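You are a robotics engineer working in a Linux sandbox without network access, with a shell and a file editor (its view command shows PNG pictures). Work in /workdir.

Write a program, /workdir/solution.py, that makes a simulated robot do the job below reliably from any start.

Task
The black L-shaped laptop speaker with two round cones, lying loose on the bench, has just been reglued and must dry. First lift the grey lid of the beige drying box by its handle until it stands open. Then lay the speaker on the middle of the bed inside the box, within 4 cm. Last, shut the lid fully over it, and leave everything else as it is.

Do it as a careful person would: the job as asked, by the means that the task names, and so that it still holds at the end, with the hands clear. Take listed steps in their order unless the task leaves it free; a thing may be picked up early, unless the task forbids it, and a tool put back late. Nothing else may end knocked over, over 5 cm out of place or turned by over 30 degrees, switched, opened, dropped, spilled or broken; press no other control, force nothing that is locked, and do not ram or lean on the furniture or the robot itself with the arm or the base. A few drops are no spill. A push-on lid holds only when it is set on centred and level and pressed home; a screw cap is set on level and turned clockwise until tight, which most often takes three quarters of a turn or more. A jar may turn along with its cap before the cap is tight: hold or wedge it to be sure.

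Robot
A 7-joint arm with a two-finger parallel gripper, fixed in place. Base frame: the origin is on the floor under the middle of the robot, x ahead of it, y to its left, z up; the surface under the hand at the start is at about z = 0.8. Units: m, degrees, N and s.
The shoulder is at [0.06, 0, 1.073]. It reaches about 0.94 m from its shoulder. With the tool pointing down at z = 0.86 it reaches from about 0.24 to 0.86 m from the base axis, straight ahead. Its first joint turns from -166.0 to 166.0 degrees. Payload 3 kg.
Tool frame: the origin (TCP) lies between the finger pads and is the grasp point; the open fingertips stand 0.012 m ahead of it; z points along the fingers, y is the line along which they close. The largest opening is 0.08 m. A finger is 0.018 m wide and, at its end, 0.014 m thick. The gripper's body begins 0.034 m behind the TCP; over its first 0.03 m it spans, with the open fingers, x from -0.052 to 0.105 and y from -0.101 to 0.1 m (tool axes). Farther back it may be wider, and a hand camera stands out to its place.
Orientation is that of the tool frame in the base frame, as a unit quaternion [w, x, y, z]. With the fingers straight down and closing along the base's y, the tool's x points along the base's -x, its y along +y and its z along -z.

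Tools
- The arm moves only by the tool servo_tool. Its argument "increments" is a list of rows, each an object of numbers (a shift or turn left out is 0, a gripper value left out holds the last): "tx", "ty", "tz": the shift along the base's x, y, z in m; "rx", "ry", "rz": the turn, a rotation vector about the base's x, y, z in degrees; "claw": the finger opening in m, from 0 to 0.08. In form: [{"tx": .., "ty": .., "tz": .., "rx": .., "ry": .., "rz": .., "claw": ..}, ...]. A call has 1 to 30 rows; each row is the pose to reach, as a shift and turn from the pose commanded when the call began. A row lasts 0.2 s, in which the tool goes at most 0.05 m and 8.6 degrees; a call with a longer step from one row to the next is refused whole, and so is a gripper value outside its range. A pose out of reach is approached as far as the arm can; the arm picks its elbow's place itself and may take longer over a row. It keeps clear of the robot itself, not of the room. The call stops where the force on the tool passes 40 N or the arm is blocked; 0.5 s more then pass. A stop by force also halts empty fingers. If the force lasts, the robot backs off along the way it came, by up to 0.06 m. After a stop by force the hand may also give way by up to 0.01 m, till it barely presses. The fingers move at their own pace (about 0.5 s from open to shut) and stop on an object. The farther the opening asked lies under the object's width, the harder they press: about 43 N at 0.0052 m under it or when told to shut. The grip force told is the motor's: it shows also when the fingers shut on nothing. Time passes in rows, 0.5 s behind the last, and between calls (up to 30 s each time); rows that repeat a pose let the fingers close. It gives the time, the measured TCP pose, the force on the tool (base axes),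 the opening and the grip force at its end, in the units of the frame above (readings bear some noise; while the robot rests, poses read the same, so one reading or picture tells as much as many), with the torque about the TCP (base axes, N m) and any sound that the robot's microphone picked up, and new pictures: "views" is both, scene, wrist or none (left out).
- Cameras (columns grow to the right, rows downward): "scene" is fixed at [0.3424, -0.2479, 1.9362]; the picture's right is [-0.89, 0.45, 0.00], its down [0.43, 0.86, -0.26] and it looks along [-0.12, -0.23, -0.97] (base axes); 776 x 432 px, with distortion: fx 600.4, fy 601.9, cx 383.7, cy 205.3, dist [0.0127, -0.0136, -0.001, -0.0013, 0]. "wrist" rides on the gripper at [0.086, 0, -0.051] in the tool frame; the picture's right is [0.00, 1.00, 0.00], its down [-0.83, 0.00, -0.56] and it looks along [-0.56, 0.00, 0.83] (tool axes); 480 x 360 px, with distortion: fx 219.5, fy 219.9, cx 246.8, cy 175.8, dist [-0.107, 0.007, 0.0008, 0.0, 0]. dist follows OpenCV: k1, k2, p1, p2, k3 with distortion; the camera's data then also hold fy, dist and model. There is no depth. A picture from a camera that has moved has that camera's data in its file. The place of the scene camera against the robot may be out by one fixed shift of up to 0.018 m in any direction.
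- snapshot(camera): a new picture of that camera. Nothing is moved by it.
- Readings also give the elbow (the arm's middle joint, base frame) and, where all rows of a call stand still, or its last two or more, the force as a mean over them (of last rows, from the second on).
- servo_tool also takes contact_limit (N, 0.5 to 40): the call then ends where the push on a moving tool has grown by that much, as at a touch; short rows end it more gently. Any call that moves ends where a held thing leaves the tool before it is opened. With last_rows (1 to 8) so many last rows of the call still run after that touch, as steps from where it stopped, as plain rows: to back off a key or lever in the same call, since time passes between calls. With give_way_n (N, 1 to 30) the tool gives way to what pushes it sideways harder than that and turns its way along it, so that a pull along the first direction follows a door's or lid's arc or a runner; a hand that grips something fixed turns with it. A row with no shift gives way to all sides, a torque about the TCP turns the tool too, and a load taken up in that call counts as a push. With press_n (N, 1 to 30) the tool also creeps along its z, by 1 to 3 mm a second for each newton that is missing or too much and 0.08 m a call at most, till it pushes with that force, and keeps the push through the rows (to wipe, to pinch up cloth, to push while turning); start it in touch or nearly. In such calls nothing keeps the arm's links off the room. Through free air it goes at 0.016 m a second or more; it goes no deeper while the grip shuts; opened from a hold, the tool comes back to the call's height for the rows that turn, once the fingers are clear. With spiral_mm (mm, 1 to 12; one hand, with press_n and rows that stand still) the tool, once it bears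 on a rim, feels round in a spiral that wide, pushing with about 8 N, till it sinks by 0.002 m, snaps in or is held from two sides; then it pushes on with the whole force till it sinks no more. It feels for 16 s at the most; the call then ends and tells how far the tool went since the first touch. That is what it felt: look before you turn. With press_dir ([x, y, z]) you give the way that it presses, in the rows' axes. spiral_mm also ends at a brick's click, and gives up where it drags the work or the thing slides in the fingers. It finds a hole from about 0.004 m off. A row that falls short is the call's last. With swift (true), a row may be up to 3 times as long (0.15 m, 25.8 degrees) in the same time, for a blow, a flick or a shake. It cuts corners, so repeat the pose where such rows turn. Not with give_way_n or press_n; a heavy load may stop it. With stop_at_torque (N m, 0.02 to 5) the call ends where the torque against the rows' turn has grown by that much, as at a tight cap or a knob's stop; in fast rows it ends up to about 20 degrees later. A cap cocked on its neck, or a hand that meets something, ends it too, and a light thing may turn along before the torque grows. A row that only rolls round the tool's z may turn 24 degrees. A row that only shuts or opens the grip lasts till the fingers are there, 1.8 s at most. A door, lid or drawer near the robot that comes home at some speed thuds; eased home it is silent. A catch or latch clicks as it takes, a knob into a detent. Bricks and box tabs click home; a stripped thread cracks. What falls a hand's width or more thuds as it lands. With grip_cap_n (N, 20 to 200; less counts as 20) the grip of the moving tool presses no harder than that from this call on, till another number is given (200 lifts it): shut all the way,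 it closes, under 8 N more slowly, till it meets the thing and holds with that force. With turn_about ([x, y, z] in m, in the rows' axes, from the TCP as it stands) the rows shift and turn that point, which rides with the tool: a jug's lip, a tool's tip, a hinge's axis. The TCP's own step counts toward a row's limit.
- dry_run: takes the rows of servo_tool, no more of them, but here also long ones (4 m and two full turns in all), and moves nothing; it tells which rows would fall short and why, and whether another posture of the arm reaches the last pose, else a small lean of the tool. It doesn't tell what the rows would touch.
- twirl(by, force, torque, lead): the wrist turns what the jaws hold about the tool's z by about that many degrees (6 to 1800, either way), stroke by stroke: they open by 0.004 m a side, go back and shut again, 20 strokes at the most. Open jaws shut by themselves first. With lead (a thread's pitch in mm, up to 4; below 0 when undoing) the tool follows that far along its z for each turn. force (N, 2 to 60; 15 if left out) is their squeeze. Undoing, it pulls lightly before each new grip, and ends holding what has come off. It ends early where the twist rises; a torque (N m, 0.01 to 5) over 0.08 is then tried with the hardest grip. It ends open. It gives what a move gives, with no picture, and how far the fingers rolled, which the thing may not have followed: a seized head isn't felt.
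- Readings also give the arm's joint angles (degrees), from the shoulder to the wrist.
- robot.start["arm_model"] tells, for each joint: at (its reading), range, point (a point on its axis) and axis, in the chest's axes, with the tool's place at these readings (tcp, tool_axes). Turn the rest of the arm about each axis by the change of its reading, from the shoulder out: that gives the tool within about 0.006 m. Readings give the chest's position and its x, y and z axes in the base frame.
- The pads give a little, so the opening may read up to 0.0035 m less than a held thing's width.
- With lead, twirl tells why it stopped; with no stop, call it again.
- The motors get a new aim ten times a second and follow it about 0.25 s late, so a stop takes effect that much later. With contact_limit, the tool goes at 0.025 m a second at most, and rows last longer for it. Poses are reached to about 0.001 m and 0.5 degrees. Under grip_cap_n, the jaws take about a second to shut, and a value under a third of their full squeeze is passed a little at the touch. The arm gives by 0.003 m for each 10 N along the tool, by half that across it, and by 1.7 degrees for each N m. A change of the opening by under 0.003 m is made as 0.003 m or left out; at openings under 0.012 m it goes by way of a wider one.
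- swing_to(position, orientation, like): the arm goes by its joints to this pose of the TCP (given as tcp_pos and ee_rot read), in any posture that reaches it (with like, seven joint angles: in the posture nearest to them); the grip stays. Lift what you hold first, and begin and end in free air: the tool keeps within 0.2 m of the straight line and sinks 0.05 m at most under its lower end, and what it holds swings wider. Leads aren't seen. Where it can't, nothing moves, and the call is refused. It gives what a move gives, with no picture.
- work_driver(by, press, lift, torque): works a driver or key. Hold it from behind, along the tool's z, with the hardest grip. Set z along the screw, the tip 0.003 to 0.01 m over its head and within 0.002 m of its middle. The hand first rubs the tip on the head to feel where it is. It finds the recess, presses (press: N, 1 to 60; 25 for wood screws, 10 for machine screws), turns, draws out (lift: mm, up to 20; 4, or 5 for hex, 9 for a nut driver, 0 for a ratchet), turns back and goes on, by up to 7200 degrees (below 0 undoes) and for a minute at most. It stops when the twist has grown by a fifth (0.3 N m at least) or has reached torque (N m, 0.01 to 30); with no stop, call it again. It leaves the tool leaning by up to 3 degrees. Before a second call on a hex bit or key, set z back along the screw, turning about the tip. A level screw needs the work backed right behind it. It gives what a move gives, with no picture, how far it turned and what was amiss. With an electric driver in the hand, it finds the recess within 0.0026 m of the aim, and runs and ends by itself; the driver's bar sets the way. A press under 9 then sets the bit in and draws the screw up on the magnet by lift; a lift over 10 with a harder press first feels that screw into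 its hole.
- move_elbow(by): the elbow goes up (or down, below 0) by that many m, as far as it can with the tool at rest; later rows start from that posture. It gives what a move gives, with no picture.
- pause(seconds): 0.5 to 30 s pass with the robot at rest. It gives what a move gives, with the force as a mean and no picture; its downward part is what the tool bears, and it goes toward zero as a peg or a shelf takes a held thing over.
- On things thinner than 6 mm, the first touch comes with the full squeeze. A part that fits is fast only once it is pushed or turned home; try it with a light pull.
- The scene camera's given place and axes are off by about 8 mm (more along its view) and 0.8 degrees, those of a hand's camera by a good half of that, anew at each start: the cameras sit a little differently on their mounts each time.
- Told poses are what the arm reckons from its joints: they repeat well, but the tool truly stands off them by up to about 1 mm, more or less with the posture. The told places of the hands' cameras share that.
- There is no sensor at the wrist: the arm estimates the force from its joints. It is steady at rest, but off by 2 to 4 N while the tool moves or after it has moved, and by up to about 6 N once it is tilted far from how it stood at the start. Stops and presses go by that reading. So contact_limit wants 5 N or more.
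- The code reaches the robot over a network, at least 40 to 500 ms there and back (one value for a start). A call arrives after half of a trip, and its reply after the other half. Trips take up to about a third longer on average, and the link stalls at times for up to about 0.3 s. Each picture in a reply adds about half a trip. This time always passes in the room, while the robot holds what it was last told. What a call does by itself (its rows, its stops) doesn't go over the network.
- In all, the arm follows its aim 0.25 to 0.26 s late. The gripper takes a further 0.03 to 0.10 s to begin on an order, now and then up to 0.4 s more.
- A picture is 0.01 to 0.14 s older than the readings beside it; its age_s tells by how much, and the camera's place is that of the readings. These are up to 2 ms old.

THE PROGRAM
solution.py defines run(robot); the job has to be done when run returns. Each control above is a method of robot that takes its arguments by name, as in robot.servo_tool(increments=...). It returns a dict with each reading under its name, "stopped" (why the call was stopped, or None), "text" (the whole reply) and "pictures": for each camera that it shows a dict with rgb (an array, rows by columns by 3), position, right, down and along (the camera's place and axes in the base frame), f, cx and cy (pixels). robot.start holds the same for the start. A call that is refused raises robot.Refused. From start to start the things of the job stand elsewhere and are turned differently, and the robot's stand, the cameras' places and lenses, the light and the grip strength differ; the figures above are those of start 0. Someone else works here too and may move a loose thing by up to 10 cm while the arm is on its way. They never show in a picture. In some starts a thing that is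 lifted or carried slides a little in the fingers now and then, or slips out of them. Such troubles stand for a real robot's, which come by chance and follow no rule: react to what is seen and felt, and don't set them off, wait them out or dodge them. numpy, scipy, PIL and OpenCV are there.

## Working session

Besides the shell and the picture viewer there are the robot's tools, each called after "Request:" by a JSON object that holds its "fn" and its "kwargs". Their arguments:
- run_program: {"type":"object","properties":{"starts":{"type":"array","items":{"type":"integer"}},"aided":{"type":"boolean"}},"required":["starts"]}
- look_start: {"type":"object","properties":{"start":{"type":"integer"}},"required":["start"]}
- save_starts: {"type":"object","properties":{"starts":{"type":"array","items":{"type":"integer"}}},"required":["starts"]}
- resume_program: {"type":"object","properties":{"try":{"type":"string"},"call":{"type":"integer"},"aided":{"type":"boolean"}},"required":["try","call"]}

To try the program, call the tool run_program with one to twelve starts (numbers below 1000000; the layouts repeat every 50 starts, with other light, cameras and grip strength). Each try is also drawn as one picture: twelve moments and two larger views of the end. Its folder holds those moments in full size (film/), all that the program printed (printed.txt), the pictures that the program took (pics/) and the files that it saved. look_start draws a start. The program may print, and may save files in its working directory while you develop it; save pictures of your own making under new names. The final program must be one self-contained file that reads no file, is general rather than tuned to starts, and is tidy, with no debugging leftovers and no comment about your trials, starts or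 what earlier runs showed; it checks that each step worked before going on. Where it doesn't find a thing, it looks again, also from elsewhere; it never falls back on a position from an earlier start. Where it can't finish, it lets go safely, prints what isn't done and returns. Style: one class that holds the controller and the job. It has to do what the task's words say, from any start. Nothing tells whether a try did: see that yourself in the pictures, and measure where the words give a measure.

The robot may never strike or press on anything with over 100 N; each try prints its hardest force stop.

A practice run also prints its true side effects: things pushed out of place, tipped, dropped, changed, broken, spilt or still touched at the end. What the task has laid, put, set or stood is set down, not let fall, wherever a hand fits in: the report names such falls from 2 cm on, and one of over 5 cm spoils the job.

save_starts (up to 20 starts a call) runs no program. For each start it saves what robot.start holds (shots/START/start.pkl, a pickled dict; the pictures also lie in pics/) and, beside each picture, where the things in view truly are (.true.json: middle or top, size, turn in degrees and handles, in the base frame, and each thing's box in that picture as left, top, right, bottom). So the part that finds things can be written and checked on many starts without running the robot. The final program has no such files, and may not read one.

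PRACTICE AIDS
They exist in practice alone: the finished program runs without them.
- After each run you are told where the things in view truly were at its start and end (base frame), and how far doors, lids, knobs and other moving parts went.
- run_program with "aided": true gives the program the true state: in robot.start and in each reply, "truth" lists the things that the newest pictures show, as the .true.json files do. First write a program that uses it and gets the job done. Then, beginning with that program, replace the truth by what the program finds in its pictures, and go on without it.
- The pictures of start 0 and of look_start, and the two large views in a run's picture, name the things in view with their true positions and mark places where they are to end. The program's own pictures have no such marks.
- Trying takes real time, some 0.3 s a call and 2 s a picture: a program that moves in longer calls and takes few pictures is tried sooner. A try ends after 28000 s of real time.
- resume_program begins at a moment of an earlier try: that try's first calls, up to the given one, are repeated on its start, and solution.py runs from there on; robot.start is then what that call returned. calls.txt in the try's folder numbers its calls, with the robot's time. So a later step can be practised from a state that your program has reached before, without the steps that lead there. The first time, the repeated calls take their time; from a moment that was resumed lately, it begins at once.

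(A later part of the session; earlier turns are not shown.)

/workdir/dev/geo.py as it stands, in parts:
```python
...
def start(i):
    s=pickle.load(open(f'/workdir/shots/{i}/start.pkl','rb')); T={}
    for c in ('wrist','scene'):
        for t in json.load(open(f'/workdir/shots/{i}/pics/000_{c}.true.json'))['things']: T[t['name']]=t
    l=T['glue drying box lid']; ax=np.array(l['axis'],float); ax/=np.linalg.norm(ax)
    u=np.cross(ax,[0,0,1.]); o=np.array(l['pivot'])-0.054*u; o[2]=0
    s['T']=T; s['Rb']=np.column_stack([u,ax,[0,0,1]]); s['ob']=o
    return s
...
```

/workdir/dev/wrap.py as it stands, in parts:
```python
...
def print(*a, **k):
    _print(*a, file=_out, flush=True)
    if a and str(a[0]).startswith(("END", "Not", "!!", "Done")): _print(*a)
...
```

```bash
cd /workdir && sed -n 640,1000p dev/main.py
```

```text
        best = np.zeros((1, 6))
        for shrink, reach in ((1, 0.004), (0.4, 0.003), (0.2, 0.002), (0.1, 0.0015), (0.05, 0.001)):
            drawn = best[self.random.integers(len(best), size=800)]
            drawn = np.vstack([best, drawn + shrink * self.random.normal(size=drawn.shape)])
            poses = pose @ pivot @ frame(*np.hsplit(drawn * spread, 2)) @ np.linalg.inv(pivot)
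            scores = np.mean([measure(view, poses, reach) for view in views for measure in measures], axis=0)
            order = np.argsort(0.01 / len(measures) * np.sum(drawn ** 2, axis=1) - scores)
            best = drawn[order[:20]]
        return poses[order[0]], scores[order[0]]

    def match_speaker(self, view, centre, half, cell):
        outline = SPEAKER[0]
        margin = cv2.convexHull(np.vstack([outline + step for step in disc(0, 0, 0.012)]).astype(np.float32))[:, 0]
        template = [(0.008, [(margin, (150, 150, 150)), (outline, (45, 45, 45))])]
        return self.match(view, template, centre, half, cell, np.arange(0, 360, 6))

    def in_box_frame(self, pose):
        return np.linalg.inv(self.box) @ pose

    def distance_from_bed(self):
        """How far in front of the bed's middle the speaker was last known to be."""
        return -self.in_box_frame(self.speaker)[0, 3]

    def look_on_bench(self, place):
        """Looks down on this place of the bench; gives the likeliest pose there and its score."""
        ray = place - self.shoulder
        pitch = np.interp(np.hypot(*ray[:2]), (0.25, 0.7), (-35, 15))
        if not self.travel(backed(hand((*place[:2], BENCH), pitch, 0, heading(ray)), 0.2), claw=WIDE_OPEN):
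            return None, 0
        self.sights = [self.view("wrist")]
        finds = [self.measure_speaker(self.sights, pose, (0.003, 0.003, 0.002, 1, 1.5, 3))
                 for _, pose in self.match_speaker(self.sights[0], place, 0.33, 0.003)]
        return max(finds, key=lambda find: find[1])

    def look_on_box(self):
        """Looks at the box from three sides; gives the likeliest pose in or on it and its score."""
        back = np.clip(self.distance_from_bed(), 0, 0.13) + 0.05
        self.sights = []
        for pose in (hand((-back, 0.02, 0.19), 22, 90), hand((0.02 - back, 0, 0.2), 18),
                     hand((-back, -0.02, 0.19), 22, -90)):
            if self.travel(self.box @ pose, claw=WIDE_OPEN):
                self.sights.append(self.view("wrist"))
        if not self.sights:
            return None, 0
        finds = []
        for x, z, lean in RESTS:
            start = self.box @ frame((x, 0, z), (0, lean, 0))
            finds.append(self.measure_speaker(self.sights, start, (0.008, 0.008, 0.003, 2, 5, 7)))
            if finds[-1][1] > 0.52:
                break
        return max(finds, key=lambda find: find[1])

    def find_speaker(self):
        """Looks for the speaker where it was last, then along the bench, and then at the box."""
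        ahead = heading(self.box[:3, 3] - self.shoulder)
        places = [carry(frame(self.shoulder, (0, 0, ahead + swing)), (radius, 0, 0))
                  for radius, swing in ((0.33, 0), (0.55, 0), (0.33, 35), (0.33, -35), (0.5, 45), (0.5, -45))]
        if self.speaker is None:
            score, pose = self.match_speaker(self.view("scene", self.robot.start), self.shoulder, 0.6, 0.004)[0]
            self.speaker = pose if score > 0.75 else frame(places.pop(0))
        if self.distance_from_bed() < BOX_ZONE:
            pose, score = self.look_on_box()
            if score > 0.33:
                return pose
        else:
            places.insert(0, self.speaker[:3, 3])
        self.stand_by()
        for place in places:
            pose, score = self.look_on_bench(place)
            if score > 0.45:
                return pose
        pose, score = self.look_on_box()
        if score > 0.28:
            return pose
        raise RuntimeError("the speaker was not found")

    def lies_on_bed(self):
        local = self.in_box_frame(self.speaker)
        return np.hypot(*local[:2, 3]) < 0.035 and abs(local[2, 3] - BED) < 0.006 and local[2, 2] > 0.99

    def still_there(self):
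        """Measures the speaker again from where the hand is; tells whether it lies as it did."""
        view, spread = self.view("wrist"), (0.003, 0.003, 0.002, 1, 2, 2)
        pose = self.measure_speaker([*self.sights, view], self.speaker, spread)[0]
        if self.distance_from_bed() > BOX_ZONE and self.clarity(view, pose[None], 0.002)[0] < 0.45:
            return False
        self.speaker = pose
        return True

    def still_held(self):
        """Tells whether the speaker is in the fingers, and notes how it sits in them now."""
        if self.state["opening"] < 0.02:
            return False
        view, spread = self.view("wrist"), (0.003, 0.0007, 0.002, 0.5, 5, 0.5)
        pose, score = self.measure_speaker([view], self.tool() @ self.held, spread)
        if score > 0.42:
            self.held = np.linalg.inv(self.tool()) @ pose
        self.speaker = self.tool() @ self.held
        return True

    def has_room(self, pose):
        """Whether the arm reaches this tool pose with the hand clear of the bench, box and lid."""
        local = self.in_box_frame(pose)
        x, _, z = carry(local, HAND_FACE).T
        clear_below = np.all(z > np.interp(x, *PROFILE) + 0.004)
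        clear_of_lid = local[0, 3] < -0.2 or (local[0, 0] < -0.65 and local[0, 2] > -0.05)
        return self.slack(pose) > 0.006 and clear_below and clear_of_lid

    def strain(self, pose):
        """By how much the fingers should lean more towards the robot to keep the arm from folding up."""
        ray = (pose[:3, 3] - self.shoulder)[:2]
        radius = np.linalg.norm(ray)
        lean = np.degrees(np.arcsin(pose[:2, 2] @ ray / radius))
        return max(0, lean - np.interp(radius, (0.25, 0.32, 0.44, 0.52, 0.6), (-22, -9, 1, 25, 90)))

    def speaker_grip(self, speaker, grip, pitch):
        """The tool pose for a grip, with the fingertips just above the speaker's underside."""
        lean = np.radians(pitch)
        height = 0.002 + FINGER_REACH * np.cos(lean) + FINGER_WIDTH / 2 * abs(np.sin(lean))
        return speaker @ frame(grip[0], (0, 0, grip[1])) @ hand(((0.007 - height) * np.tan(lean), 0, height), pitch)

    def choose_grip(self):
        """A grip, its pitch and the route to above it; all are None if the speaker is out of reach.

        Best is an easy grip that also reaches onto the bed; one that has missed twice gives way to others.
        """
        on_bed = self.box @ frame((0, 0, BED))
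        needed = min((pitch for pitch in range(6, 20)
                      if self.slack(self.speaker_grip(on_bed, GRIPS[0], pitch)) > 0.01), default=20)
        choices = [(GRIPS[0], pitch) for pitch in (needed, needed - 4)]
        choices += [(grip, pitch) for pitch in (0, -12, -22, -32, 15, 30, 40, 50, -45) for grip in GRIPS]
        choices.sort(key=lambda choice: (self.tried.count(choice[0]) // 2,
                                         self.strain(self.speaker_grip(self.speaker, *choice))))
        for grip, pitch in choices:
            pose = self.speaker_grip(self.speaker, grip, pitch)
            poses = self.has_room(pose) and self.plan(raised(pose, 0.06), [pose])
            if poses:
                return grip, pitch, poses
        return None, None, None

    def pick_up(self):
        """Grips the speaker, checking on the way that it still lies there; tells whether it is held."""
        grip, pitch, poses = self.choose_grip()
        self.tried.append(grip)
        if grip is None:
            self.stand_by()
            return False
        if not (self.move(poses) and self.still_there()):
            return False
        pose = self.speaker_grip(self.speaker, grip, pitch)
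        if self.move([raised(pose, 0.05)], claw=grip[2] + 0.02) and self.lower(pose, 7):
            self.held = np.linalg.inv(self.tool()) @ self.speaker
            if abs(self.jaws(0.0, grip_cap_n=45) - grip[2]) < 0.003:
                return True
            self.held = None
            self.jaws(grip[2] + 0.02)
        self.move([raised(self.aim, 0.07)], 0.015)
        return False

    def lower(self, pose, force):
        """Feels its way down to a pose, slowly at the end; tells whether the tool came close to it."""
        heights = span(min(0.012, self.aim[2, 3] - pose[2, 3]), 0, 0.002)
        self.move([raised(pose, height) for height in heights], 0.005, contact_limit=force)
        return self.tool()[2, 3] - pose[2, 3] < 0.005

    def at_level(self, pose, level):
        """The tool pose moved up or down till the held speaker's lowest corner is at this level."""
        corners = np.insert(SPEAKER[0], 2, 0, axis=1)
        return raised(pose, level - carry(pose @ self.held, corners)[:, 2].min())

    def laying_pose(self, target, limit):
        """The tool pose that has the speaker at target, leaning by up to limit if it must, or None."""
        for lean in sorted(range(-limit, limit + 1), key=abs):
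            pose = self.at_level(target @ np.linalg.inv(self.held) @ frame(turn=(0, lean, 0)), target[2, 3])
            if self.has_room(pose):
                return pose
        return None

    def way_through(self, stations, limit, yaw=2):
        """The tool poses that take the speaker through these stations, or None if there are none."""
        poses = [self.laying_pose(self.box @ frame((x, 0, z), (0, 0, yaw)), limit) for x, z in stations]
        start = all(pose is not None for pose in poses) and self.plan(poses[0], poses[1:])
        return start + poses[1:] if start else None

    def set_down(self, level=BENCH):
        """Lowers the speaker, if it is still held, till it rests; then lets go and backs away."""
        if self.state["opening"] > 0.02:
            pose = self.at_level(self.aim, level - 0.002)
            if not self.lower(pose, 6):
                self.lower(pose, 9)
        self.speaker, self.held = self.tool() @ self.held, None
        self.jaws(min(self.state["opening"] + 0.014, WIDE_OPEN))
        self.move([raised(self.aim, 0.07)], 0.015)

    def park(self):
        """Sets the speaker down in front of the box, where it is easy to grip anew."""
        descent = [station for station in (APPROACH[1:] + CLIMB)[::-1] if -station[0] > self.distance_from_bed()]
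        for x in (APPROACH[0][0], -0.46):
            for yaw in (0,) if descent else (0, 30, -30, 60, -60, 90, -90):
                poses = self.way_through(descent + [(x, APPROACH[0][1])], 45, yaw)
                if poses:
                    self.move(poses, 0.025)
                    return self.set_down(BENCH + 0.003)
        self.set_down()

    def deliver(self):
        """Carries the speaker low to the bed, or parks it if its grip or the arm won't get it there."""
        x = -self.distance_from_bed()
        if x < -BOX_ZONE:
            legs, limit = [APPROACH, CLIMB], 12
        else:
            legs, limit = [[station for station in CLIMB[:-1] if station[0] > x] + CLIMB[-1:]], 25
        height = np.interp(x, *np.transpose(APPROACH + CLIMB))
        if not (self.move([self.at_level(self.aim, BENCH + height)], 0.01) and self.still_held()):
            return self.set_down()
        while legs:
            leg, *legs = legs
            ahead = sum(legs, []) + [ON_BED]
            poses = self.way_through(leg + ahead, limit)
            if not poses:
                return self.park()
            if not (self.move(poses[:-len(ahead)], 0.025) and self.still_held()):
                return self.set_down()
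        self.move(self.way_through(CLIMB[-1:], 25) or [], 0.01)
        self.set_down(BENCH + BED)

    def lay_speaker(self):
        """Looks, grips and carries, over again until the speaker is seen to lie on the bed."""
        for _ in range(40):
            self.speaker = self.find_speaker()
            if self.lies_on_bed():
                return
            if self.pick_up():
                self.tried.clear()
                self.deliver()
            elif len(self.tried) == 12:
                raise RuntimeError("the speaker could not be gripped")
        raise RuntimeError("the speaker would not come to lie on the bed")

    # ------------------------------------------------------------------ the job

    def run(self):
        steps = [("finding the box", self.find_box), ("opening the lid", self.open_lid),
                 ("laying the speaker on the bed", self.lay_speaker), ("shutting the lid", self.shut_lid)]
        for index, (_, step) in enumerate(steps):
            try:
                step()
            except (RuntimeError, self.robot.Refused) as trouble:
                print(f"Not done: {', '.join(name for name, _ in steps[index:])} ({trouble}).")
                break
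        else:
            offset = np.hypot(*self.in_box_frame(self.speaker)[:2, 3])
            print(f"Done: the speaker lies {offset:.3f} m from the middle of the bed, and the lid is shut.")
        with suppress(self.robot.Refused):
            if self.held is not None:
                self.set_down()
            if self.box is not None:
                self.jaws(WIDE_OPEN)
                self.travel(self.box @ hand(STAND_BY))


def run(robot):
    DryingJob(robot).run()
```

```bash
cd /workdir && cp dev/main.py solution.py && python -m py_compile solution.py && (python -m pyflakes solution.py || true) && grep -n -i -E "truth|open\(|pickle|imwrite|save" solution.py; md5sum solution.py dev/main.py
```

```text
557:    def push_open(self, start, end):
581:                self.push_open(angle, wide)
3ae2141a78b8ee47a86f762f7c781b8e  solution.py
3ae2141a78b8ee47a86f762f7c781b8e  dev/main.py
python3.13: No module named pyflakes
```

Request:
{"fn": "run_program", "kwargs": {"starts": [203]}}

```text
start 203: the program ran to its end; ended at 166 s after 106 calls; force stops 1, the hardest at 40 N; side effects: none; picture: runs/021_start203/film.png
truly, at the start (base frame, m): glue drying box lid middle [0.741, -0.5, 0.866], turned to -0.0 degrees (shut 0.0, open 100.0); left-channel speaker middle [0.306, -0.157, 0.805], turned 170.0 degrees; glue drying box bed top [0.742, -0.502, 0.836], turned -135.0 degrees; index card middle [0.711, -0.053, 0.801], turned -45.0 degrees
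truly, at the end (base frame, m): glue drying box lid middle [0.741, -0.5, 0.866], turned to -0.0 degrees (shut 0.0, open 100.0); glue drying box bed top [0.742, -0.502, 0.836], turned -135.0 degrees; bottom cover middle [0.567, -0.283, 0.802], turned -133.0 degrees; fault note middle [0.658, -0.205, 0.802], turned -127.0 degrees; screw tray middle [0.315, -0.463, 0.804], turned -135.0 degrees; right-hand laptop fan middle [0.176, -0.347, 0.804], turned -135.0 degrees; right-hand fan wheel middle [0.177, -0.346, 0.804], turned to -0.0 degrees (shut 0.0, open 360.0); index card middle [0.711, -0.053, 0.801], turned -45.0 degrees; rubber stamp middle [0.764, -0.148, 0.833], turned -135.0 degrees; star driver middle [0.516, -0.58, 0.872], turned -135.0 degrees; glue drying box power key middle [0.755, -0.369, 0.836], slid to -0.0 (shut 0.0, open 0.002); battery link middle [0.308, -0.504, 0.804], turned -127.0 degrees; five point driver middle [0.491, -0.605, 0.872], turned -135.0 degrees
truly, parts that move: glue drying box lid turns from 0 (shut) to 100 (open) degrees: -0 at the start, -0 to 98.4 on the way, -0 at the end; right-hand fan wheel turns from 0 (shut) to 360 (open) degrees: -0 at the start, -0 to -0 on the way, -0 at the end; glue drying box power key slides from 0 (shut) to 2 (open) mm: -0 at the start, -0 to -0 on the way, -0 at the end; desk lamp switch slides from 0 (shut) to 2 (open) mm: -0 at the start, -0 to -0 on the way, -0 at the end
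Done: the speaker lies 0.003 m from the middle of the bed, and the lid is shut.
```

```bash
cd /workdir/runs/021_start203 && ls . film pics | head -80 && cut -c1-220 calls.txt
```

```text
.:
calls.txt
film
film.png
pics
printed.txt
solution.py

film:
00_0s.png
01_14s.png
02_32s.png
03_47s.png
04_58s.png
05_70s.png
06_90s.png
07_101s.png
08_113s.png
09_126s.png
10_150s.png
11_166s.png

pics:
000_scene.json
000_scene.png
000_wrist.json
000_wrist.png
005_wrist.json
005_wrist.png
008_wrist.json
008_wrist.png
010_wrist.json
010_wrist.png
012_wrist.json
012_wrist.png
016_wrist.json
016_wrist.png
027_wrist.json
027_wrist.png
036_wrist.json
036_wrist.png
044_wrist.json
044_wrist.png
049_wrist.json
049_wrist.png
053_wrist.json
053_wrist.png
059_wrist.json
059_wrist.png
071_wrist.json
071_wrist.png
074_wrist.json
074_wrist.png
081_wrist.json
081_wrist.png
084_wrist.json
084_wrist.png
087_wrist.json
087_wrist.png
097_wrist.json
097_wrist.png
101_wrist.json
101_wrist.png
104_wrist.json
104_wrist.png
107_wrist.json
107_wrist.png
116_wrist.json
116_wrist.png
127_wrist.json
127_wrist.png
1 7.1 s dry_run
2 9.5 s servo_tool
3 11.5 s servo_tool
4 11.6 s snapshot
5 14.0 s servo_tool
6 14.0 s snapshot
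7 16.2 s servo_tool
8 16.3 s snapshot
9 18.8 s servo_tool
10 18.8 s snapshot
11 19.2 s dry_run
12 20.5 s servo_tool
13 20.6 s snapshot
14 22.2 s servo_tool
15 24.6 s servo_tool
16 26.2 s servo_tool
17 32.4 s servo_tool
18 33.6 s servo_tool
19 35.4 s servo_tool
20 35.5 s dry_run
21 37.3 s servo_tool
22 37.4 s snapshot
23 39.0 s servo_tool
24 41.6 s servo_tool
25 47.2 s servo_tool
26 49.0 s servo_tool
27 49.1 s dry_run
28 50.5 s servo_tool
29 50.6 s snapshot
30 52.4 s servo_tool
31 56.2 s servo_tool
32 58.0 s servo_tool
33 58.1 s dry_run
34 59.7 s servo_tool
35 59.8 s snapshot
36 64.9 s servo_tool
37 65.0 s dry_run
38 68.2 s servo_tool
39 68.3 s snapshot
40 70.2 s dry_run
41 72.0 s servo_tool
42 72.0 s snapshot
43 73.7 s servo_tool
44 77.3 s servo_tool
45 78.7 s servo_tool
46 80.1 s servo_tool
47 80.2 s snapshot
48 80.4 s dry_run
49 84.0 s servo_tool
50 86.6 s servo_tool
51 88.0 s servo_tool
52 89.8 s servo_tool
53 92.0 s servo_tool
54 92.1 s dry_run
55 95.3 s servo_tool
56 95.4 s snapshot
57 97.3 s dry_run
58 98.9 s servo_tool
59 99.0 s snapshot
60 100.6 s servo_tool
61 104.2 s servo_tool
62 105.6 s servo_tool
63 107.0 s servo_tool
64 107.1 s snapshot
65 107.3 s dry_run
66 109.1 s servo_tool
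67 109.2 s snapshot
68 109.5 s dry_run
69 112.0 s servo_tool
70 112.1 s snapshot
71 112.4 s dry_run
72 113.4 s servo_tool
73 116.8 s servo_tool
74 117.6 s servo_tool
75 119.4 s servo_tool
76 119.5 s dry_run
77 122.7 s servo_tool
78 122.8 s snapshot
79 122.9 s dry_run
80 126.1 s servo_tool
81 126.2 s snapshot
82 126.3 s dry_run
83 129.6 s servo_tool
84 129.6 s snapshot
85 130.7 s dry_run
86 131.7 s servo_tool
87 131.8 s snapshot
88 134.0 s servo_tool
89 135.6 s servo_tool
90 142.0 s servo_tool
91 143.8 s servo_tool
92 143.9 s dry_run
93 145.3 s servo_tool
94 145.4 s snapshot
95 147.2 s servo_tool
96 149.6 s servo_tool
97 151.2 s servo_tool
98 156.8 s servo_tool
99 158.2 s servo_tool
100 160.1 s servo_tool
101 160.2 s dry_run
102 161.6 s servo_tool
103 161.7 s snapshot
104 163.1 s servo_tool
105 163.2 s dry_run
106 166.4 s servo_tool
```

View /workdir/runs/021_start203/film.png

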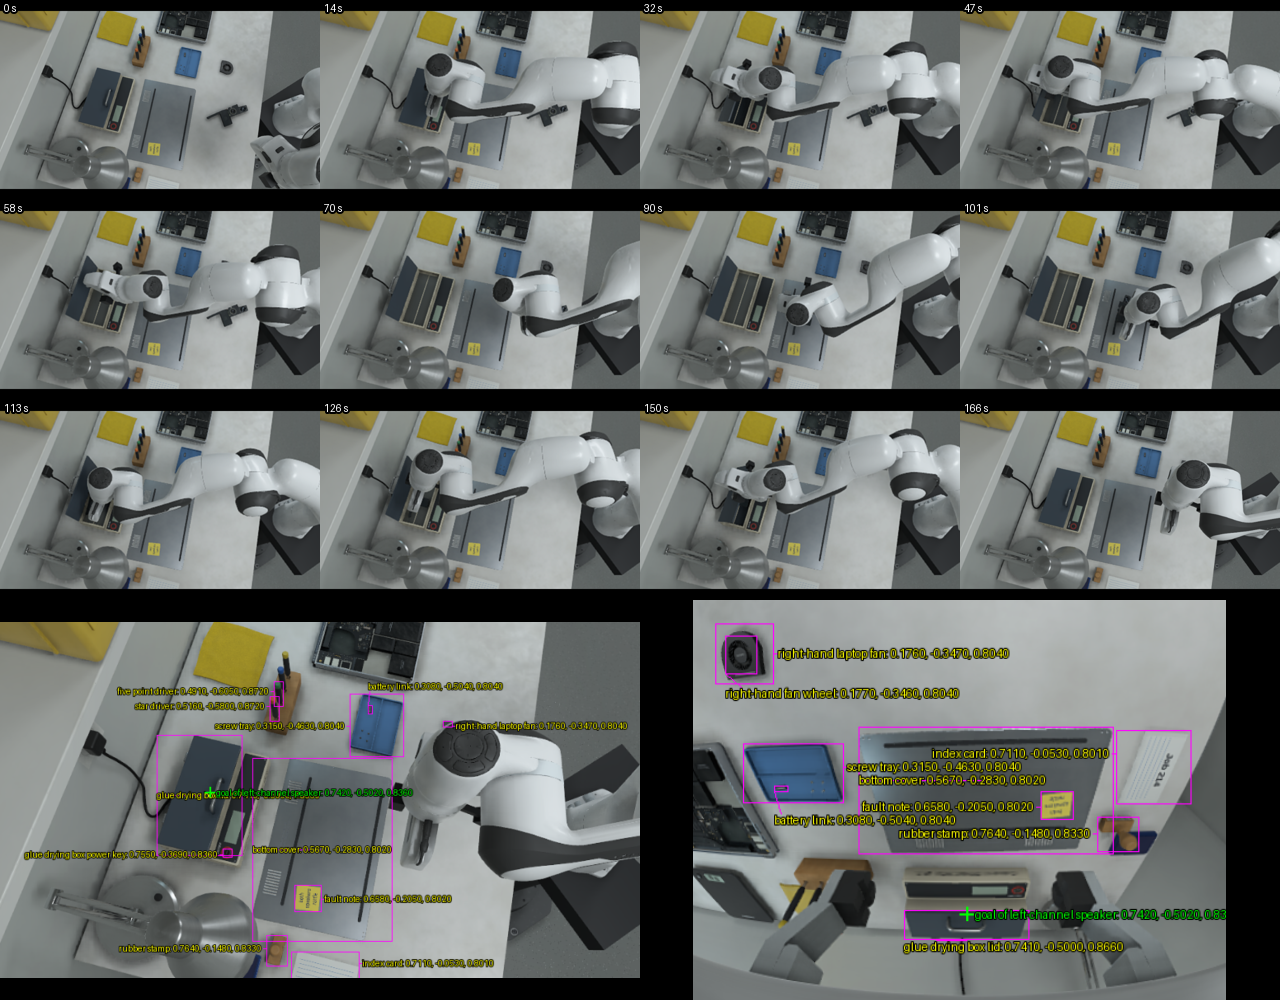

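```bash
cd /workdir && cat dev/wrap.py && cat dev/log.sh && cat dev/main.py dev/wrap.py > solution.py
```

```text
# ---- development wrapper
NDROPS = 0
import sys, pickle, time as _time, traceback
np.set_printoptions(precision=4, suppress=True, linewidth=220)
class Spy:
    def __init__(s, r):
        s.r = r; s.start = r.start; s.Refused = r.Refused; s.truth = {}; s.n = 0; s.clock = 0; s.note(r.start); s.maxf = 0
    def note(s, o):
        for t in o.get("truth") or []: s.truth[t["name"]] = t
        s.clock = o.get("clock", s.clock)
    def __getattr__(s, name):
        def call(**k):
            o = getattr(s.r, name)(**k); s.n += 1; s.note(o)
            if "wrist_force" in o and name != "snapshot":
                f = np.linalg.norm(o["wrist_force"])
                if o.get("sound") or o.get("sounds"): print("   sound", o.get("sound") or o.get("sounds"))
                if o["stopped"] or f > 7: print(f"   #{s.n} {name} t={o['clock']} stopped={o['stopped']} F={o['wrist_force']} p={o['tcp_pos']} q={o['joint angles']}")
            return o
        return call
_out = open("log.txt", "w")
_print = print
def print(*a, **k):
    _print(*a, file=_out, flush=True)
    if a and str(a[0]).startswith(("END", "Not", "!!", "Done")): _print(*a)
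class DevJob(DryingJob):
    views = []
    def tb(s):
        t = s.robot.truth.get("glue drying box lid")
        if not t: return None
        ax = np.array(t["axis"], float); ax /= np.linalg.norm(ax); u = np.cross(ax, [0, 0, 1.]); o = np.array(t["pivot"]) - 0.054 * u; o[2] = 0.8
        return frame(o, (0, 0, heading(u)))
    def ts(s):
        t = s.robot.truth.get("left-channel speaker")
        return t and frame(np.array(t["centre"]) - (0, 0, 0.0053), (0, 0, t["yaw"] + 90))
    def err(s, a, b):
        if a is None: return ""
        e = np.linalg.inv(a) @ b; return f"err {(e[:3,3]*1000).round(1)} {rotation_vector(e).round(1)}"
    def view(s, camera, reply=None):
        v = super().view(camera, reply)
        s.views.append({**{k: x for k, x in v.items() if k not in ("rgb", "grey")}, "rgb": v["rgb"].astype(np.uint8), "n": s.robot.n, "mount": s.mount, "box": s.box, "held": s.held, "truth": dict(s.robot.truth)})
        return v
    def move(s, poses, *a, **k):
        ok = super().move(poses, *a, **k)
        if not ok: print(f"   #{s.robot.n} move short: {s.err(poses[-1], s.tool())} q={s.state['joint angles']}")
        return ok
    def survey_box(s, box):
        ok = super().survey_box(box); print(f"#{s.robot.n} survey", ok, "coarse", s.err(s.tb(), box), "fine", s.err(s.tb(), s.box) if ok else "", "mount", s.mount); return ok
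    def measure_box(s, views):
        ok = super().measure_box(views); print(f"#{s.robot.n} t={s.robot.clock} lid {ok} {s.lid_angle:.1f} true {s.robot.truth.get('glue drying box lid', {}).get('now')}", s.err(s.tb(), s.box)); return ok
    def measure_speaker(s, views, pose, *a, **k):
        r = super().measure_speaker(views, pose, *a, **k)
        t = s.robot.truth.get("left-channel speaker", {})
        if VERBOSE: print(f"#{s.robot.n} {sys._getframe(1).f_code.co_name} {r[1]:.2f} at {s.in_box_frame(r[0])[:3,3].round(3)} chg {s.err(pose, r[0])[4:]}", s.err(s.ts(), r[0]), t.get("tilt"))
        return r
    def find_speaker(s):
        s.speaker = super().find_speaker(); t = s.robot.truth.get("left-channel speaker", {}); L = s.in_box_frame(s.speaker)
        print(f"#{s.robot.n} t={s.robot.clock} FOUND at {L[:3,3].round(3)} {rotation_vector(L).round(0)}", s.err(s.ts(), s.speaker), t.get("tilt")); return s.speaker
    def choose_grip(s):
        r = super().choose_grip(); print(f"#{s.robot.n} grip {r[0] and r[0][1]} pitch {r[1]}"); return r
    def stand_by(s):
        q = s.state["joint angles"]; super().stand_by(); print(f"#{s.robot.n} stand_by {q} -> {s.state['joint angles']}")
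    def park(s):
        print(f"#{s.robot.n} PARK from {s.distance_from_bed():.3f} q={s.state['joint angles']}"); super().park()
    def set_down(s, *a):
        print(f"#{s.robot.n} set_down {a} open {s.state['opening']} q={s.state['joint angles']}"); super().set_down(*a)
    def way_through(s, stations, limit, yaw=2):
        if s.drops and stations[0] == CLIMB[0] and limit == 12:
            x = s.drops.pop(0); z = np.interp(x, *np.transpose(APPROACH + CLIMB))
            poses = super().way_through([q for q in CLIMB if q[0] < x] + [(x, z)], limit)
            if poses:
                s.move(poses, 0.025); print(f"#{s.robot.n} DROP at {x}"); s.jaws(0.06); s.speaker, s.held = s.tool() @ s.held, None
                s.move([raised(s.aim, 0.07)], 0.015); raise Dropped()
        if s.drops and limit == 25 and stations[-1] == ON_BED and s.g.random() < 2: return None
        return super().way_through(stations, limit, yaw)
    def lies_on_bed(s): return not s.drops and super().lies_on_bed()
    def look_on_box(s):
        p, c = super().look_on_box(); t = s.robot.truth.get("left-channel speaker", {})
        if p is not None: L = s.in_box_frame(p); print(f"#{s.robot.n} ONBOX {c:.2f} at {L[:3,3].round(3)} {rotation_vector(L).round(0)}", s.err(s.ts(), p), t.get("tilt"), "true", s.in_box_frame(s.ts())[:3,3].round(3))
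        return p, c
    def deliver(s):
        try: super().deliver()
        except Dropped: pass
VERBOSE = True
class Dropped(Exception): pass
def run(robot):
    job = DevJob(Spy(robot))
    g = np.random.default_rng(int(abs(sum(robot.start['joint angles'])) * 10)); job.g = g; job.drops = list(g.permutation(np.linspace(-0.165, -0.01, NDROPS + 1)[:-1] + g.uniform(0, 0.155 / max(NDROPS, 1), NDROPS)).round(3))
    try: job.run()
    except Exception: print("!!", traceback.format_exc())
    finally: pickle.dump(job.views, open("views.pkl", "wb"))
    print("END t", job.robot.clock, "calls", job.robot.n)
#!/bin/bash
# usage: log.sh dir [grep -v pattern]
grep -v "${2:-zzzz}" runs/$1/log.txt | sed -e 's/stopped=stopped in row \([0-9]*\): the force on the tool changed[^F]*/TOUCH\1 /' -e 's/stopped=stopped in row \([0-9]*\): the held thing left[^F]*/SLIP\1 /' -e 's/  */ /g' | cut -c1-200
```

Request:
{"fn": "run_program", "kwargs": {"starts": [203], "aided": true}}

```text
start 203: the program ran to its end; ended at 169 s after 106 calls; force stops 0; side effects: none; picture: runs/022_start203/film.png
truly, at the start (base frame, m): glue drying box lid middle [0.741, -0.5, 0.866], turned to -0.0 degrees (shut 0.0, open 100.0); left-channel speaker middle [0.306, -0.157, 0.805], turned 170.0 degrees; glue drying box bed top [0.742, -0.502, 0.836], turned -135.0 degrees; index card middle [0.711, -0.053, 0.801], turned -45.0 degrees
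truly, at the end (base frame, m): glue drying box lid middle [0.741, -0.5, 0.866], turned to -0.0 degrees (shut 0.0, open 100.0); glue drying box bed top [0.742, -0.502, 0.836], turned -135.0 degrees; bottom cover middle [0.567, -0.283, 0.802], turned -133.0 degrees; fault note middle [0.658, -0.205, 0.802], turned -127.0 degrees; screw tray middle [0.315, -0.463, 0.804], turned -135.0 degrees; right-hand laptop fan middle [0.176, -0.347, 0.804], turned -135.0 degrees; right-hand fan wheel middle [0.177, -0.346, 0.804], turned to -0.0 degrees (shut 0.0, open 360.0); index card middle [0.711, -0.053, 0.801], turned -45.0 degrees; rubber stamp middle [0.764, -0.148, 0.833], turned -135.0 degrees; star driver middle [0.516, -0.58, 0.872], turned -135.0 degrees; glue drying box power key middle [0.755, -0.369, 0.836], slid to -0.0 (shut 0.0, open 0.002); battery link middle [0.308, -0.504, 0.804], turned -127.0 degrees; five point driver middle [0.491, -0.605, 0.872], turned -135.0 degrees
truly, parts that move: glue drying box lid turns from 0 (shut) to 100 (open) degrees: -0 at the start, -0 to 98.4 on the way, -0 at the end; right-hand fan wheel turns from 0 (shut) to 360 (open) degrees: -0 at the start, -0 to -0 on the way, -0 at the end; glue drying box power key slides from 0 (shut) to 2 (open) mm: -0 at the start, -0 to -0 on the way, -0 at the end; desk lamp switch slides from 0 (shut) to 2 (open) mm: -0 at the start, -0 to -0 on the way, -0 at the end
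Done: the speaker lies 0.002 m from the middle of the bed, and the lid is shut.
END t 168.7 calls 106
```

```bash
cd /workdir && cp dev/main.py solution.py && dev/log.sh 022_start203; paste runs/021_start203/calls.txt runs/022_start203/calls.txt | awk '{d1=$2-p1; d2=$6-p2; p1=$2; p2=$6; if ((d1-d2>0.25)||(d2-d1>0.25)) print $0, d1, d2}'
```

```text
#10 survey True coarse err [ 7.3 17. 0. ] [0. 0. 3.] fine err [-0.3 -0.6 0. ] [0. 0. 0.1] mount [ 0.0015 -0.0012 -0.0039 -0.1749 0.021 -0.2169]
#13 t=20.8 lid True 0.1 true -0.0 err [-0.5 -0.9 0. ] [0. 0. 0.1]
#22 t=38.0 lid True 50.3 true 50.2 err [ 0. -0.5 0. ] [0. 0. 0.2]
#29 t=51.1 lid True 84.9 true 84.7 err [-0.4 -1.2 0. ] [0. 0. 0.1]
#35 t=60.3 lid True 97.7 true 98.1 err [-0.3 -0.9 0. ] [0. 0. 0.1]
#36 stand_by [-38.3, 34.0, 2.0, 87.3, -7.4, 37.0, -77.1] -> [-30.6, -28.8, 3.8, 154.6, -8.5, 33.3, -65.9]
#39 look_on_bench 0.77 at [-0.555 -0.064 -0. ] chg [-0.7 -1.2 -0.1] [-0.1 -0.4 2.2] err [-0.6 -2.2 0.2] [-0.1 -0.4 0.2] 0
#39 look_on_bench -0.06 at [-0.516 -0.288 0.003] chg [-0.4 -7.9 2.7] [ 0.4 -0. 1.1] err [205.3 -99. 3. ] [ 0.4 0.2 53.1] 0
#39 look_on_bench -0.02 at [-0.271 -0.067 0.002] chg [-4.8 4.3 1.5] [-0.1 0.4 2.6] err [164.1 229. 1.8] [ 0.4 0.3 -125.4] 0
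#39 t=69.0 FOUND at [-0.555 -0.064 -0. ] [ -0. -0. -55.] err [-0.6 -2.2 0.2] [-0.1 -0.4 0.2] 0
#40 grip 89.5 pitch -22
#42 still_there 0.74 at [-0.554 -0.064 0. ] chg [0.3 0.1 0.4] [ 0.4 -0.3 0. ] err [-0.3 -2. 0.6] [ 0.3 -0.6 0.2] 0
#47 still_held 0.91 at [-0.556 -0.064 0.025] chg [-0.5 -0.3 -0.5] [-0.7 0. 0.1] err [-0. -2.6 -0.4] [ 0.2 -0.8 1.2] 1
#47 PARK from 0.556 q=[-49.1, -7.2, 15.8, 166.5, -10.7, 40.5, -13.8]
#49 set_down (0.803,) open 0.0421 q=[-46.2, 29.4, 16.1, 114.3, -39.2, 50.0, -47.2]
 #50 servo_tool t=87.8 TOUCH10 F=[-1.3, 0.2, 1.8] p=[0.5338, -0.3359, 0.8181] q=[-45.4, 32.3, 15.0, 113.6, -40.7, 48.2, -45.6]
 #50 move short: err [ 0.3 -0.4 -0.5] [ 0.1 0.1 -0. ] q=[-45.4, 32.3, 15.0, 113.6, -40.7, 48.2, -45.6]
#53 stand_by [-46.6, 24.0, 17.0, 114.9, -35.4, 53.6, -50.9] -> [-42.7, -15.1, 21.1, 134.2, -15.7, 69.1, -60.4]
#56 look_on_bench 0.70 at [-0.28 0.001 0.001] chg [-0.2 -3. 0.7] [ 0.1 -0.2 -3.2] err [-0.8 -1.3 -1. ] [ 0.1 -0.2 0.8] 0
#56 look_on_bench 0.12 at [-0.039 -0.069 0. ] chg [0.7 0.8 0.3] [-0.3 1.4 -0.9] err [241.6 -66.9 -1.4] [ -2.2 -0.4 177.1] 0
#56 look_on_bench 0.13 at [-0.223 0.265 -0.005] chg [-4.7 4.6 -4.6] [ 0.6 -0.7 5.5] err [ 50.9 264.3 -6.3] [ 1.1 0.1 111.5] 0
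#56 t=96.4 FOUND at [-0.28 0.001 0.001] [ 0. -0. -0.] err [-0.8 -1.3 -1. ] [ 0.1 -0.2 0.8] 0
#57 grip -6.8 pitch 10
#59 still_there 0.68 at [-0.28 0.001 0.001] chg [-0.2 0. 0.6] [-0.1 -0.1 0.1] err [-1. -1.2 -0.5] [ 0.1 -0.3 1. ] 0
#64 still_held 0.87 at [-0.282 0.003 0.026] chg [-1.7 1.8 1. ] [0.6 1.2 0.1] err [-2.9 1.3 0.2] [0.6 0.8 0.2] 0
#67 still_held 0.95 at [-0.189 -0. 0.025] chg [ 0.5 0.4 -0.3] [-0.4 0.4 -0.1] err [-2.1 2.1 -0. ] [-0.4 0.6 0.9] 1
#70 still_held 0.67 at [ 0.001 -0. 0.075] chg [ 1.4 -0.6 -0.7] [-0.3 -0.8 0.1] err [-0.2 0.8 -1. ] [-0.2 -0.8 0. ] 1
#72 set_down (0.8360000000000001,) open 0.0374 q=[-40.2, 61.5, 10.9, 51.9, -14.5, 57.1, 20.8]
#84 look_on_box 0.57 at [ 0. -0.002 0.035] chg [ 0.4 -2.3 -0.6] [ 0.7 -2.1 2.2] err [-0.1 -1.7 -0.3] [ 0.7 -2.1 1.3] 0
#84 ONBOX 0.57 at [ 0. -0.002 0.035] [ 1. -2. 2.] err [-0.1 -1.7 -0.3] [ 0.7 -2.1 1.3] 0 true [ 0.001 -0.001 0.036]
#84 t=131.6 FOUND at [ 0. -0.002 0.035] [ 1. -2. 2.] err [-0.1 -1.7 -0.3] [ 0.7 -2.1 1.3] 0
#87 t=133.8 lid True 97.8 true 98.1 err [-0.5 -0.7 0. ] [0. 0. 0.1]
#94 t=147.5 lid True 42.3 true 42.0 err [-0.1 -0.5 0. ] [0. 0. 0.2]
#103 t=163.9 lid True -0.1 true -0.0 err [-0.6 -0.8 0. ] [0. 0. 0.1]
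Done: the speaker lies 0.002 m from the middle of the bed, and the lid is shut.
END t 168.7 calls 106
1 7.1 s dry_run	1 7.6 s dry_run 7.1 7.6
74 117.6 s servo_tool	74 119.6 s servo_tool 0.8 1.4
99 158.2 s servo_tool	99 160.6 s servo_tool 1.4 1.8
```

```bash
cd /workdir && cat > solution.py <<'EOF'
def run(robot):
    print(robot.start["text"])
    print(robot.pause(seconds=0.5)["text"])
    robot.snapshot(camera="wrist")
EOF
```

```text
(no output)
```

Request:
{"fn": "resume_program", "kwargs": {"try": "021_start203", "call": 74}}

```text
start 203: the program ran to its end; ended at 119 s after 2 calls; force stops 1, the hardest at 40 N; side effects: none; picture: runs/023_start203/film.png
truly, at the start (base frame, m): glue drying box lid middle [0.741, -0.5, 0.866], turned to -0.0 degrees (shut 0.0, open 100.0); left-channel speaker middle [0.306, -0.157, 0.805], turned 170.0 degrees; glue drying box bed top [0.742, -0.502, 0.836], turned -135.0 degrees; index card middle [0.711, -0.053, 0.801], turned -45.0 degrees
truly, at the end (base frame, m): glue drying box lid middle [0.786, -0.545, 0.923], turned to 98.2 degrees (shut 0.0, open 100.0); left-channel speaker middle [0.742, -0.504, 0.841], turned -133.0 degrees; glue drying box middle [0.721, -0.481, 0.831], turned -135.0 degrees; glue drying box power key middle [0.755, -0.369, 0.836], slid to -0.0 (shut 0.0, open 0.002); glue drying box cord middle [0.841, -0.59, 0.861]; desk lamp switch middle [0.92, -0.364, 0.822], slid to -0.0 (shut 0.0, open 0.002); star driver middle [0.516, -0.58, 0.872], turned -135.0 degrees; bottom cover middle [0.567, -0.283, 0.802], turned -133.0 degrees; desk lamp middle [0.902, -0.28, 1.028], turned -135.0 degrees; glue drying box plug middle [0.861, -0.62, 1.04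], turned -135.0 degrees; five point driver middle [0.491, -0.605, 0.872], turned -135.0 degrees; fault note middle [0.658, -0.205, 0.802], turned -127.0 degrees; driver block middle [0.477, -0.619, 0.821], turned -135.0 degrees; cross driver middle [0.466, -0.631, 0.872], turned -135.0 degrees; rubber stamp middle [0.764, -0.148, 0.833], turned -135.0 degrees; flat driver middle [0.44, -0.658, 0.872], turned -135.0 degrees
truly, parts that move: glue drying box lid turns from 0 (shut) to 100 (open) degrees: -0 at the start, -0 to 98.2 on the way, 98.2 at the end; right-hand fan wheel turns from 0 (shut) to 360 (open) degrees: -0 at the start, -0 to -0 on the way, -0 at the end; glue drying box power key slides from 0 (shut) to 2 (open) mm: -0 at the start, -0 to -0 on the way, -0 at the end; desk lamp switch slides from 0 (shut) to 2 (open) mm: -0 at the start, -0 to -0 on the way, -0 at the end
clock: 117.6
tcp_pos: [0.7361, -0.4753, 0.85]
ee_rot: [0.085, 0.415, 0.905, -0.039]
wrist_force: [-1.1, 1.2, 1.8]
mean force: [-0.24, 0.7, 4.91]
wrist_torque: [-0.2, -0.14, 0.0]
opening: 0.0515
gripper_force: 0.0
joint angles: [-40.5, 65.6, 11.4, 50.7, -15.7, 54.4, 20.8]
elbow: [0.3151, -0.1959, 1.1299]
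joints allow a turn about the tool's z of: [110.0, -240.0]
chest position: [-0.0, 0.0, 1.0731]
chest axes: [[1.0, 0.0, 0.0], [0.0, 1.0, 0.0], [0.0, 0.0, 1.0]]
stops so far: 1, the hardest at 40 N
stopped in row 1: the force on the tool passed its limit at 40 N (the readings are from after the stop); the commanded pose is now the measured one
clock: 118.7
tcp_pos: [0.7362, -0.4755, 0.85]
ee_rot: [0.085, 0.415, 0.905, -0.039]
wrist_force: [-0.2, 0.3, 0.3]
mean force: [-0.28, 0.38, 0.44]
wrist_torque: [-0.17, -0.2, 0.03]
opening: 0.0515
gripper_force: 0.1
joint angles: [-40.5, 65.6, 11.4, 50.7, -15.7, 54.4, 20.8]
elbow: [0.3151, -0.1959, 1.1299]
chest position: [-0.0, 0.0, 1.0731]
chest axes: [[1.0, 0.0, 0.0], [0.0, 1.0, 0.0], [0.0, 0.0, 1.0]]
stops so far: 1, the hardest at 40 N
```

Request:
{"fn": "resume_program", "kwargs": {"try": "021_start203", "call": 73}}

```text
start 203: the program ran to its end; ended at 118 s after 2 calls; force stops 0; side effects: speaker is still touched; picture: runs/024_start203/film.png
truly, at the start (base frame, m): glue drying box lid middle [0.741, -0.5, 0.866], turned to -0.0 degrees (shut 0.0, open 100.0); left-channel speaker middle [0.306, -0.157, 0.805], turned 170.0 degrees; glue drying box bed top [0.742, -0.502, 0.836], turned -135.0 degrees; index card middle [0.711, -0.053, 0.801], turned -45.0 degrees
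truly, at the end (base frame, m): glue drying box lid middle [0.786, -0.545, 0.923], turned to 98.2 degrees (shut 0.0, open 100.0); left-channel speaker middle [0.742, -0.504, 0.842], turned -133.0 degrees; glue drying box middle [0.721, -0.481, 0.831], turned -135.0 degrees; glue drying box power key middle [0.755, -0.369, 0.836], slid to -0.0 (shut 0.0, open 0.002); glue drying box cord middle [0.841, -0.59, 0.861]; desk lamp switch middle [0.92, -0.364, 0.822], slid to -0.0 (shut 0.0, open 0.002); star driver middle [0.516, -0.58, 0.872], turned -135.0 degrees; bottom cover middle [0.567, -0.283, 0.802], turned -133.0 degrees; glue drying box plug middle [0.861, -0.62, 1.04], turned -135.0 degrees; desk lamp middle [0.902, -0.28, 1.028], turned -135.0 degrees; five point driver middle [0.491, -0.605, 0.872], turned -135.0 degrees; fault note middle [0.658, -0.205, 0.802], turned -127.0 degrees; driver block middle [0.477, -0.619, 0.821], turned -135.0 degrees; cross driver middle [0.466, -0.631, 0.872], turned -135.0 degrees; rubber stamp middle [0.764, -0.148, 0.833], turned -135.0 degrees; flat driver middle [0.44, -0.658, 0.872], turned -135.0 degrees
truly, parts that move: glue drying box lid turns from 0 (shut) to 100 (open) degrees: -0 at the start, -0 to 98.2 on the way, 98.2 at the end; right-hand fan wheel turns from 0 (shut) to 360 (open) degrees: -0 at the start, -0 to -0 on the way, -0 at the end; glue drying box power key slides from 0 (shut) to 2 (open) mm: -0 at the start, -0 to -0 on the way, -0 at the end; desk lamp switch slides from 0 (shut) to 2 (open) mm: -0 at the start, -0 to -0 on the way, -0 at the end
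clock: 116.8
tcp_pos: [0.7362, -0.4757, 0.8507]
ee_rot: [0.086, 0.415, 0.905, -0.039]
wrist_force: [0.5, -0.5, 3.2]
wrist_torque: [-0.07, -0.09, 0.09]
opening: 0.0374
gripper_force: 29.3
joint angles: [-40.5, 65.6, 11.5, 50.6, -15.7, 54.5, 20.7]
elbow: [0.315, -0.1961, 1.13]
joints allow a turn about the tool's z of: [110.0, -240.0]
chest position: [-0.0001, 0.0, 1.0731]
chest axes: [[1.0, 0.0, 0.0001], [0.0, 1.0, 0.0], [-0.0001, 0.0, 1.0]]
clock: 117.9
tcp_pos: [0.7362, -0.4756, 0.8506]
ee_rot: [0.086, 0.415, 0.905, -0.039]
wrist_force: [0.4, -0.3, 3.2]
mean force: [0.42, -0.37, 3.25]
wrist_torque: [-0.06, -0.09, 0.08]
opening: 0.0374
gripper_force: 29.0
joint angles: [-40.5, 65.6, 11.5, 50.6, -15.7, 54.5, 20.7]
elbow: [0.315, -0.1961, 1.13]
chest position: [-0.0001, 0.0, 1.0731]
chest axes: [[1.0, 0.0, 0.0001], [0.0, 1.0, 0.0], [-0.0001, 0.0, 1.0]]
```

```bash
cd /workdir && cat > solution.py <<'EOF'
def run(robot):
    def show(tag, o): print(tag, o["clock"], o["tcp_pos"], o["wrist_force"], o.get("mean force"), o["opening"], o["stopped"])
    show("start", robot.start)
    show("open", robot.servo_tool(increments=[{"claw": 0.0514}] * 3))
    show("rest", robot.pause(seconds=0.5))
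    for i in range(6):
        show("down", robot.servo_tool(increments=[{"tz": -0.0005}] * 3))
    show("up", robot.servo_tool(increments=[{"tz": 0.003}] * 3))
EOF
```

```text
(no output)
```

Request:
{"fn": "resume_program", "kwargs": {"try": "021_start203", "call": 73}}

```text
start 203: the program ran to its end; ended at 127 s after 9 calls; force stops 1, the hardest at 40 N; side effects: none; picture: runs/025_start203/film.png
truly, at the start (base frame, m): glue drying box lid middle [0.741, -0.5, 0.866], turned to -0.0 degrees (shut 0.0, open 100.0); left-channel speaker middle [0.306, -0.157, 0.805], turned 170.0 degrees; glue drying box bed top [0.742, -0.502, 0.836], turned -135.0 degrees; index card middle [0.711, -0.053, 0.801], turned -45.0 degrees
truly, at the end (base frame, m): glue drying box lid middle [0.786, -0.545, 0.923], turned to 98.3 degrees (shut 0.0, open 100.0); left-channel speaker middle [0.742, -0.504, 0.841], turned -133.0 degrees; glue drying box middle [0.721, -0.481, 0.831], turned -135.0 degrees; glue drying box power key middle [0.755, -0.369, 0.836], slid to -0.0 (shut 0.0, open 0.002); glue drying box cord middle [0.841, -0.59, 0.861]; desk lamp switch middle [0.92, -0.364, 0.822], slid to -0.0 (shut 0.0, open 0.002); star driver middle [0.516, -0.58, 0.872], turned -135.0 degrees; bottom cover middle [0.567, -0.283, 0.802], turned -133.0 degrees; desk lamp middle [0.902, -0.28, 1.028], turned -135.0 degrees; glue drying box plug middle [0.861, -0.62, 1.04], turned -135.0 degrees; five point driver middle [0.491, -0.605, 0.872], turned -135.0 degrees; fault note middle [0.658, -0.205, 0.802], turned -127.0 degrees; driver block middle [0.477, -0.619, 0.821], turned -135.0 degrees; cross driver middle [0.466, -0.631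, 0.872], turned -135.0 degrees; rubber stamp middle [0.764, -0.148, 0.833], turned -135.0 degrees; flat driver middle [0.44, -0.658, 0.872], turned -135.0 degrees
truly, parts that move: glue drying box lid turns from 0 (shut) to 100 (open) degrees: -0 at the start, -0 to 98.3 on the way, 98.3 at the end; glue drying box power key slides from 0 (shut) to 2 (open) mm: -0 at the start, -0 to -0 on the way, -0 at the end; desk lamp switch slides from 0 (shut) to 2 (open) mm: -0 at the start, -0 to -0 on the way, -0 at the end
start 116.8 [0.7362, -0.4757, 0.8507] [0.5, -0.5, 3.2] None 0.0374 None
open 117.6 [0.7361, -0.4751, 0.8498] [-1.1, 1.2, 1.8] [-0.24, 0.7, 4.91] 0.0515 stopped in row 1: the force on the tool passed its limit at 40 N (the readings are from after the stop); the commanded pose is now the measured one
rest 118.7 [0.7362, -0.4753, 0.8498] [-0.2, 0.3, 0.2] [-0.28, 0.38, 0.43] 0.0515 None
down 120.1 [0.7363, -0.4754, 0.8498] [-0.4, 0.5, 1.8] [-0.29, 0.43, 0.8] 0.0515 None
down 121.3 [0.7363, -0.4754, 0.8498] [0.4, 0.0, 2.6] [0.27, 0.08, 2.57] 0.0515 None
down 122.5 [0.7363, -0.4754, 0.8498] [0.5, -0.1, 2.8] [0.5, -0.08, 2.79] 0.0515 None
down 123.7 [0.7362, -0.4754, 0.8498] [-0.2, 0.4, 4.4] [-0.3, 0.51, 4.34] 0.0515 None
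down 124.9 [0.7362, -0.4754, 0.8498] [-0.3, 0.5, 4.4] [-0.28, 0.49, 4.4] 0.0515 None
down 126.1 [0.7362, -0.4754, 0.8498] [-0.8, 1.0, 5.9] [-0.91, 0.93, 5.8] 0.0515 None
up 127.3 [0.7361, -0.4753, 0.8498] [-0.3, 0.4, 0.9] [0.11, -0.02, 1.49] 0.0515 None
```

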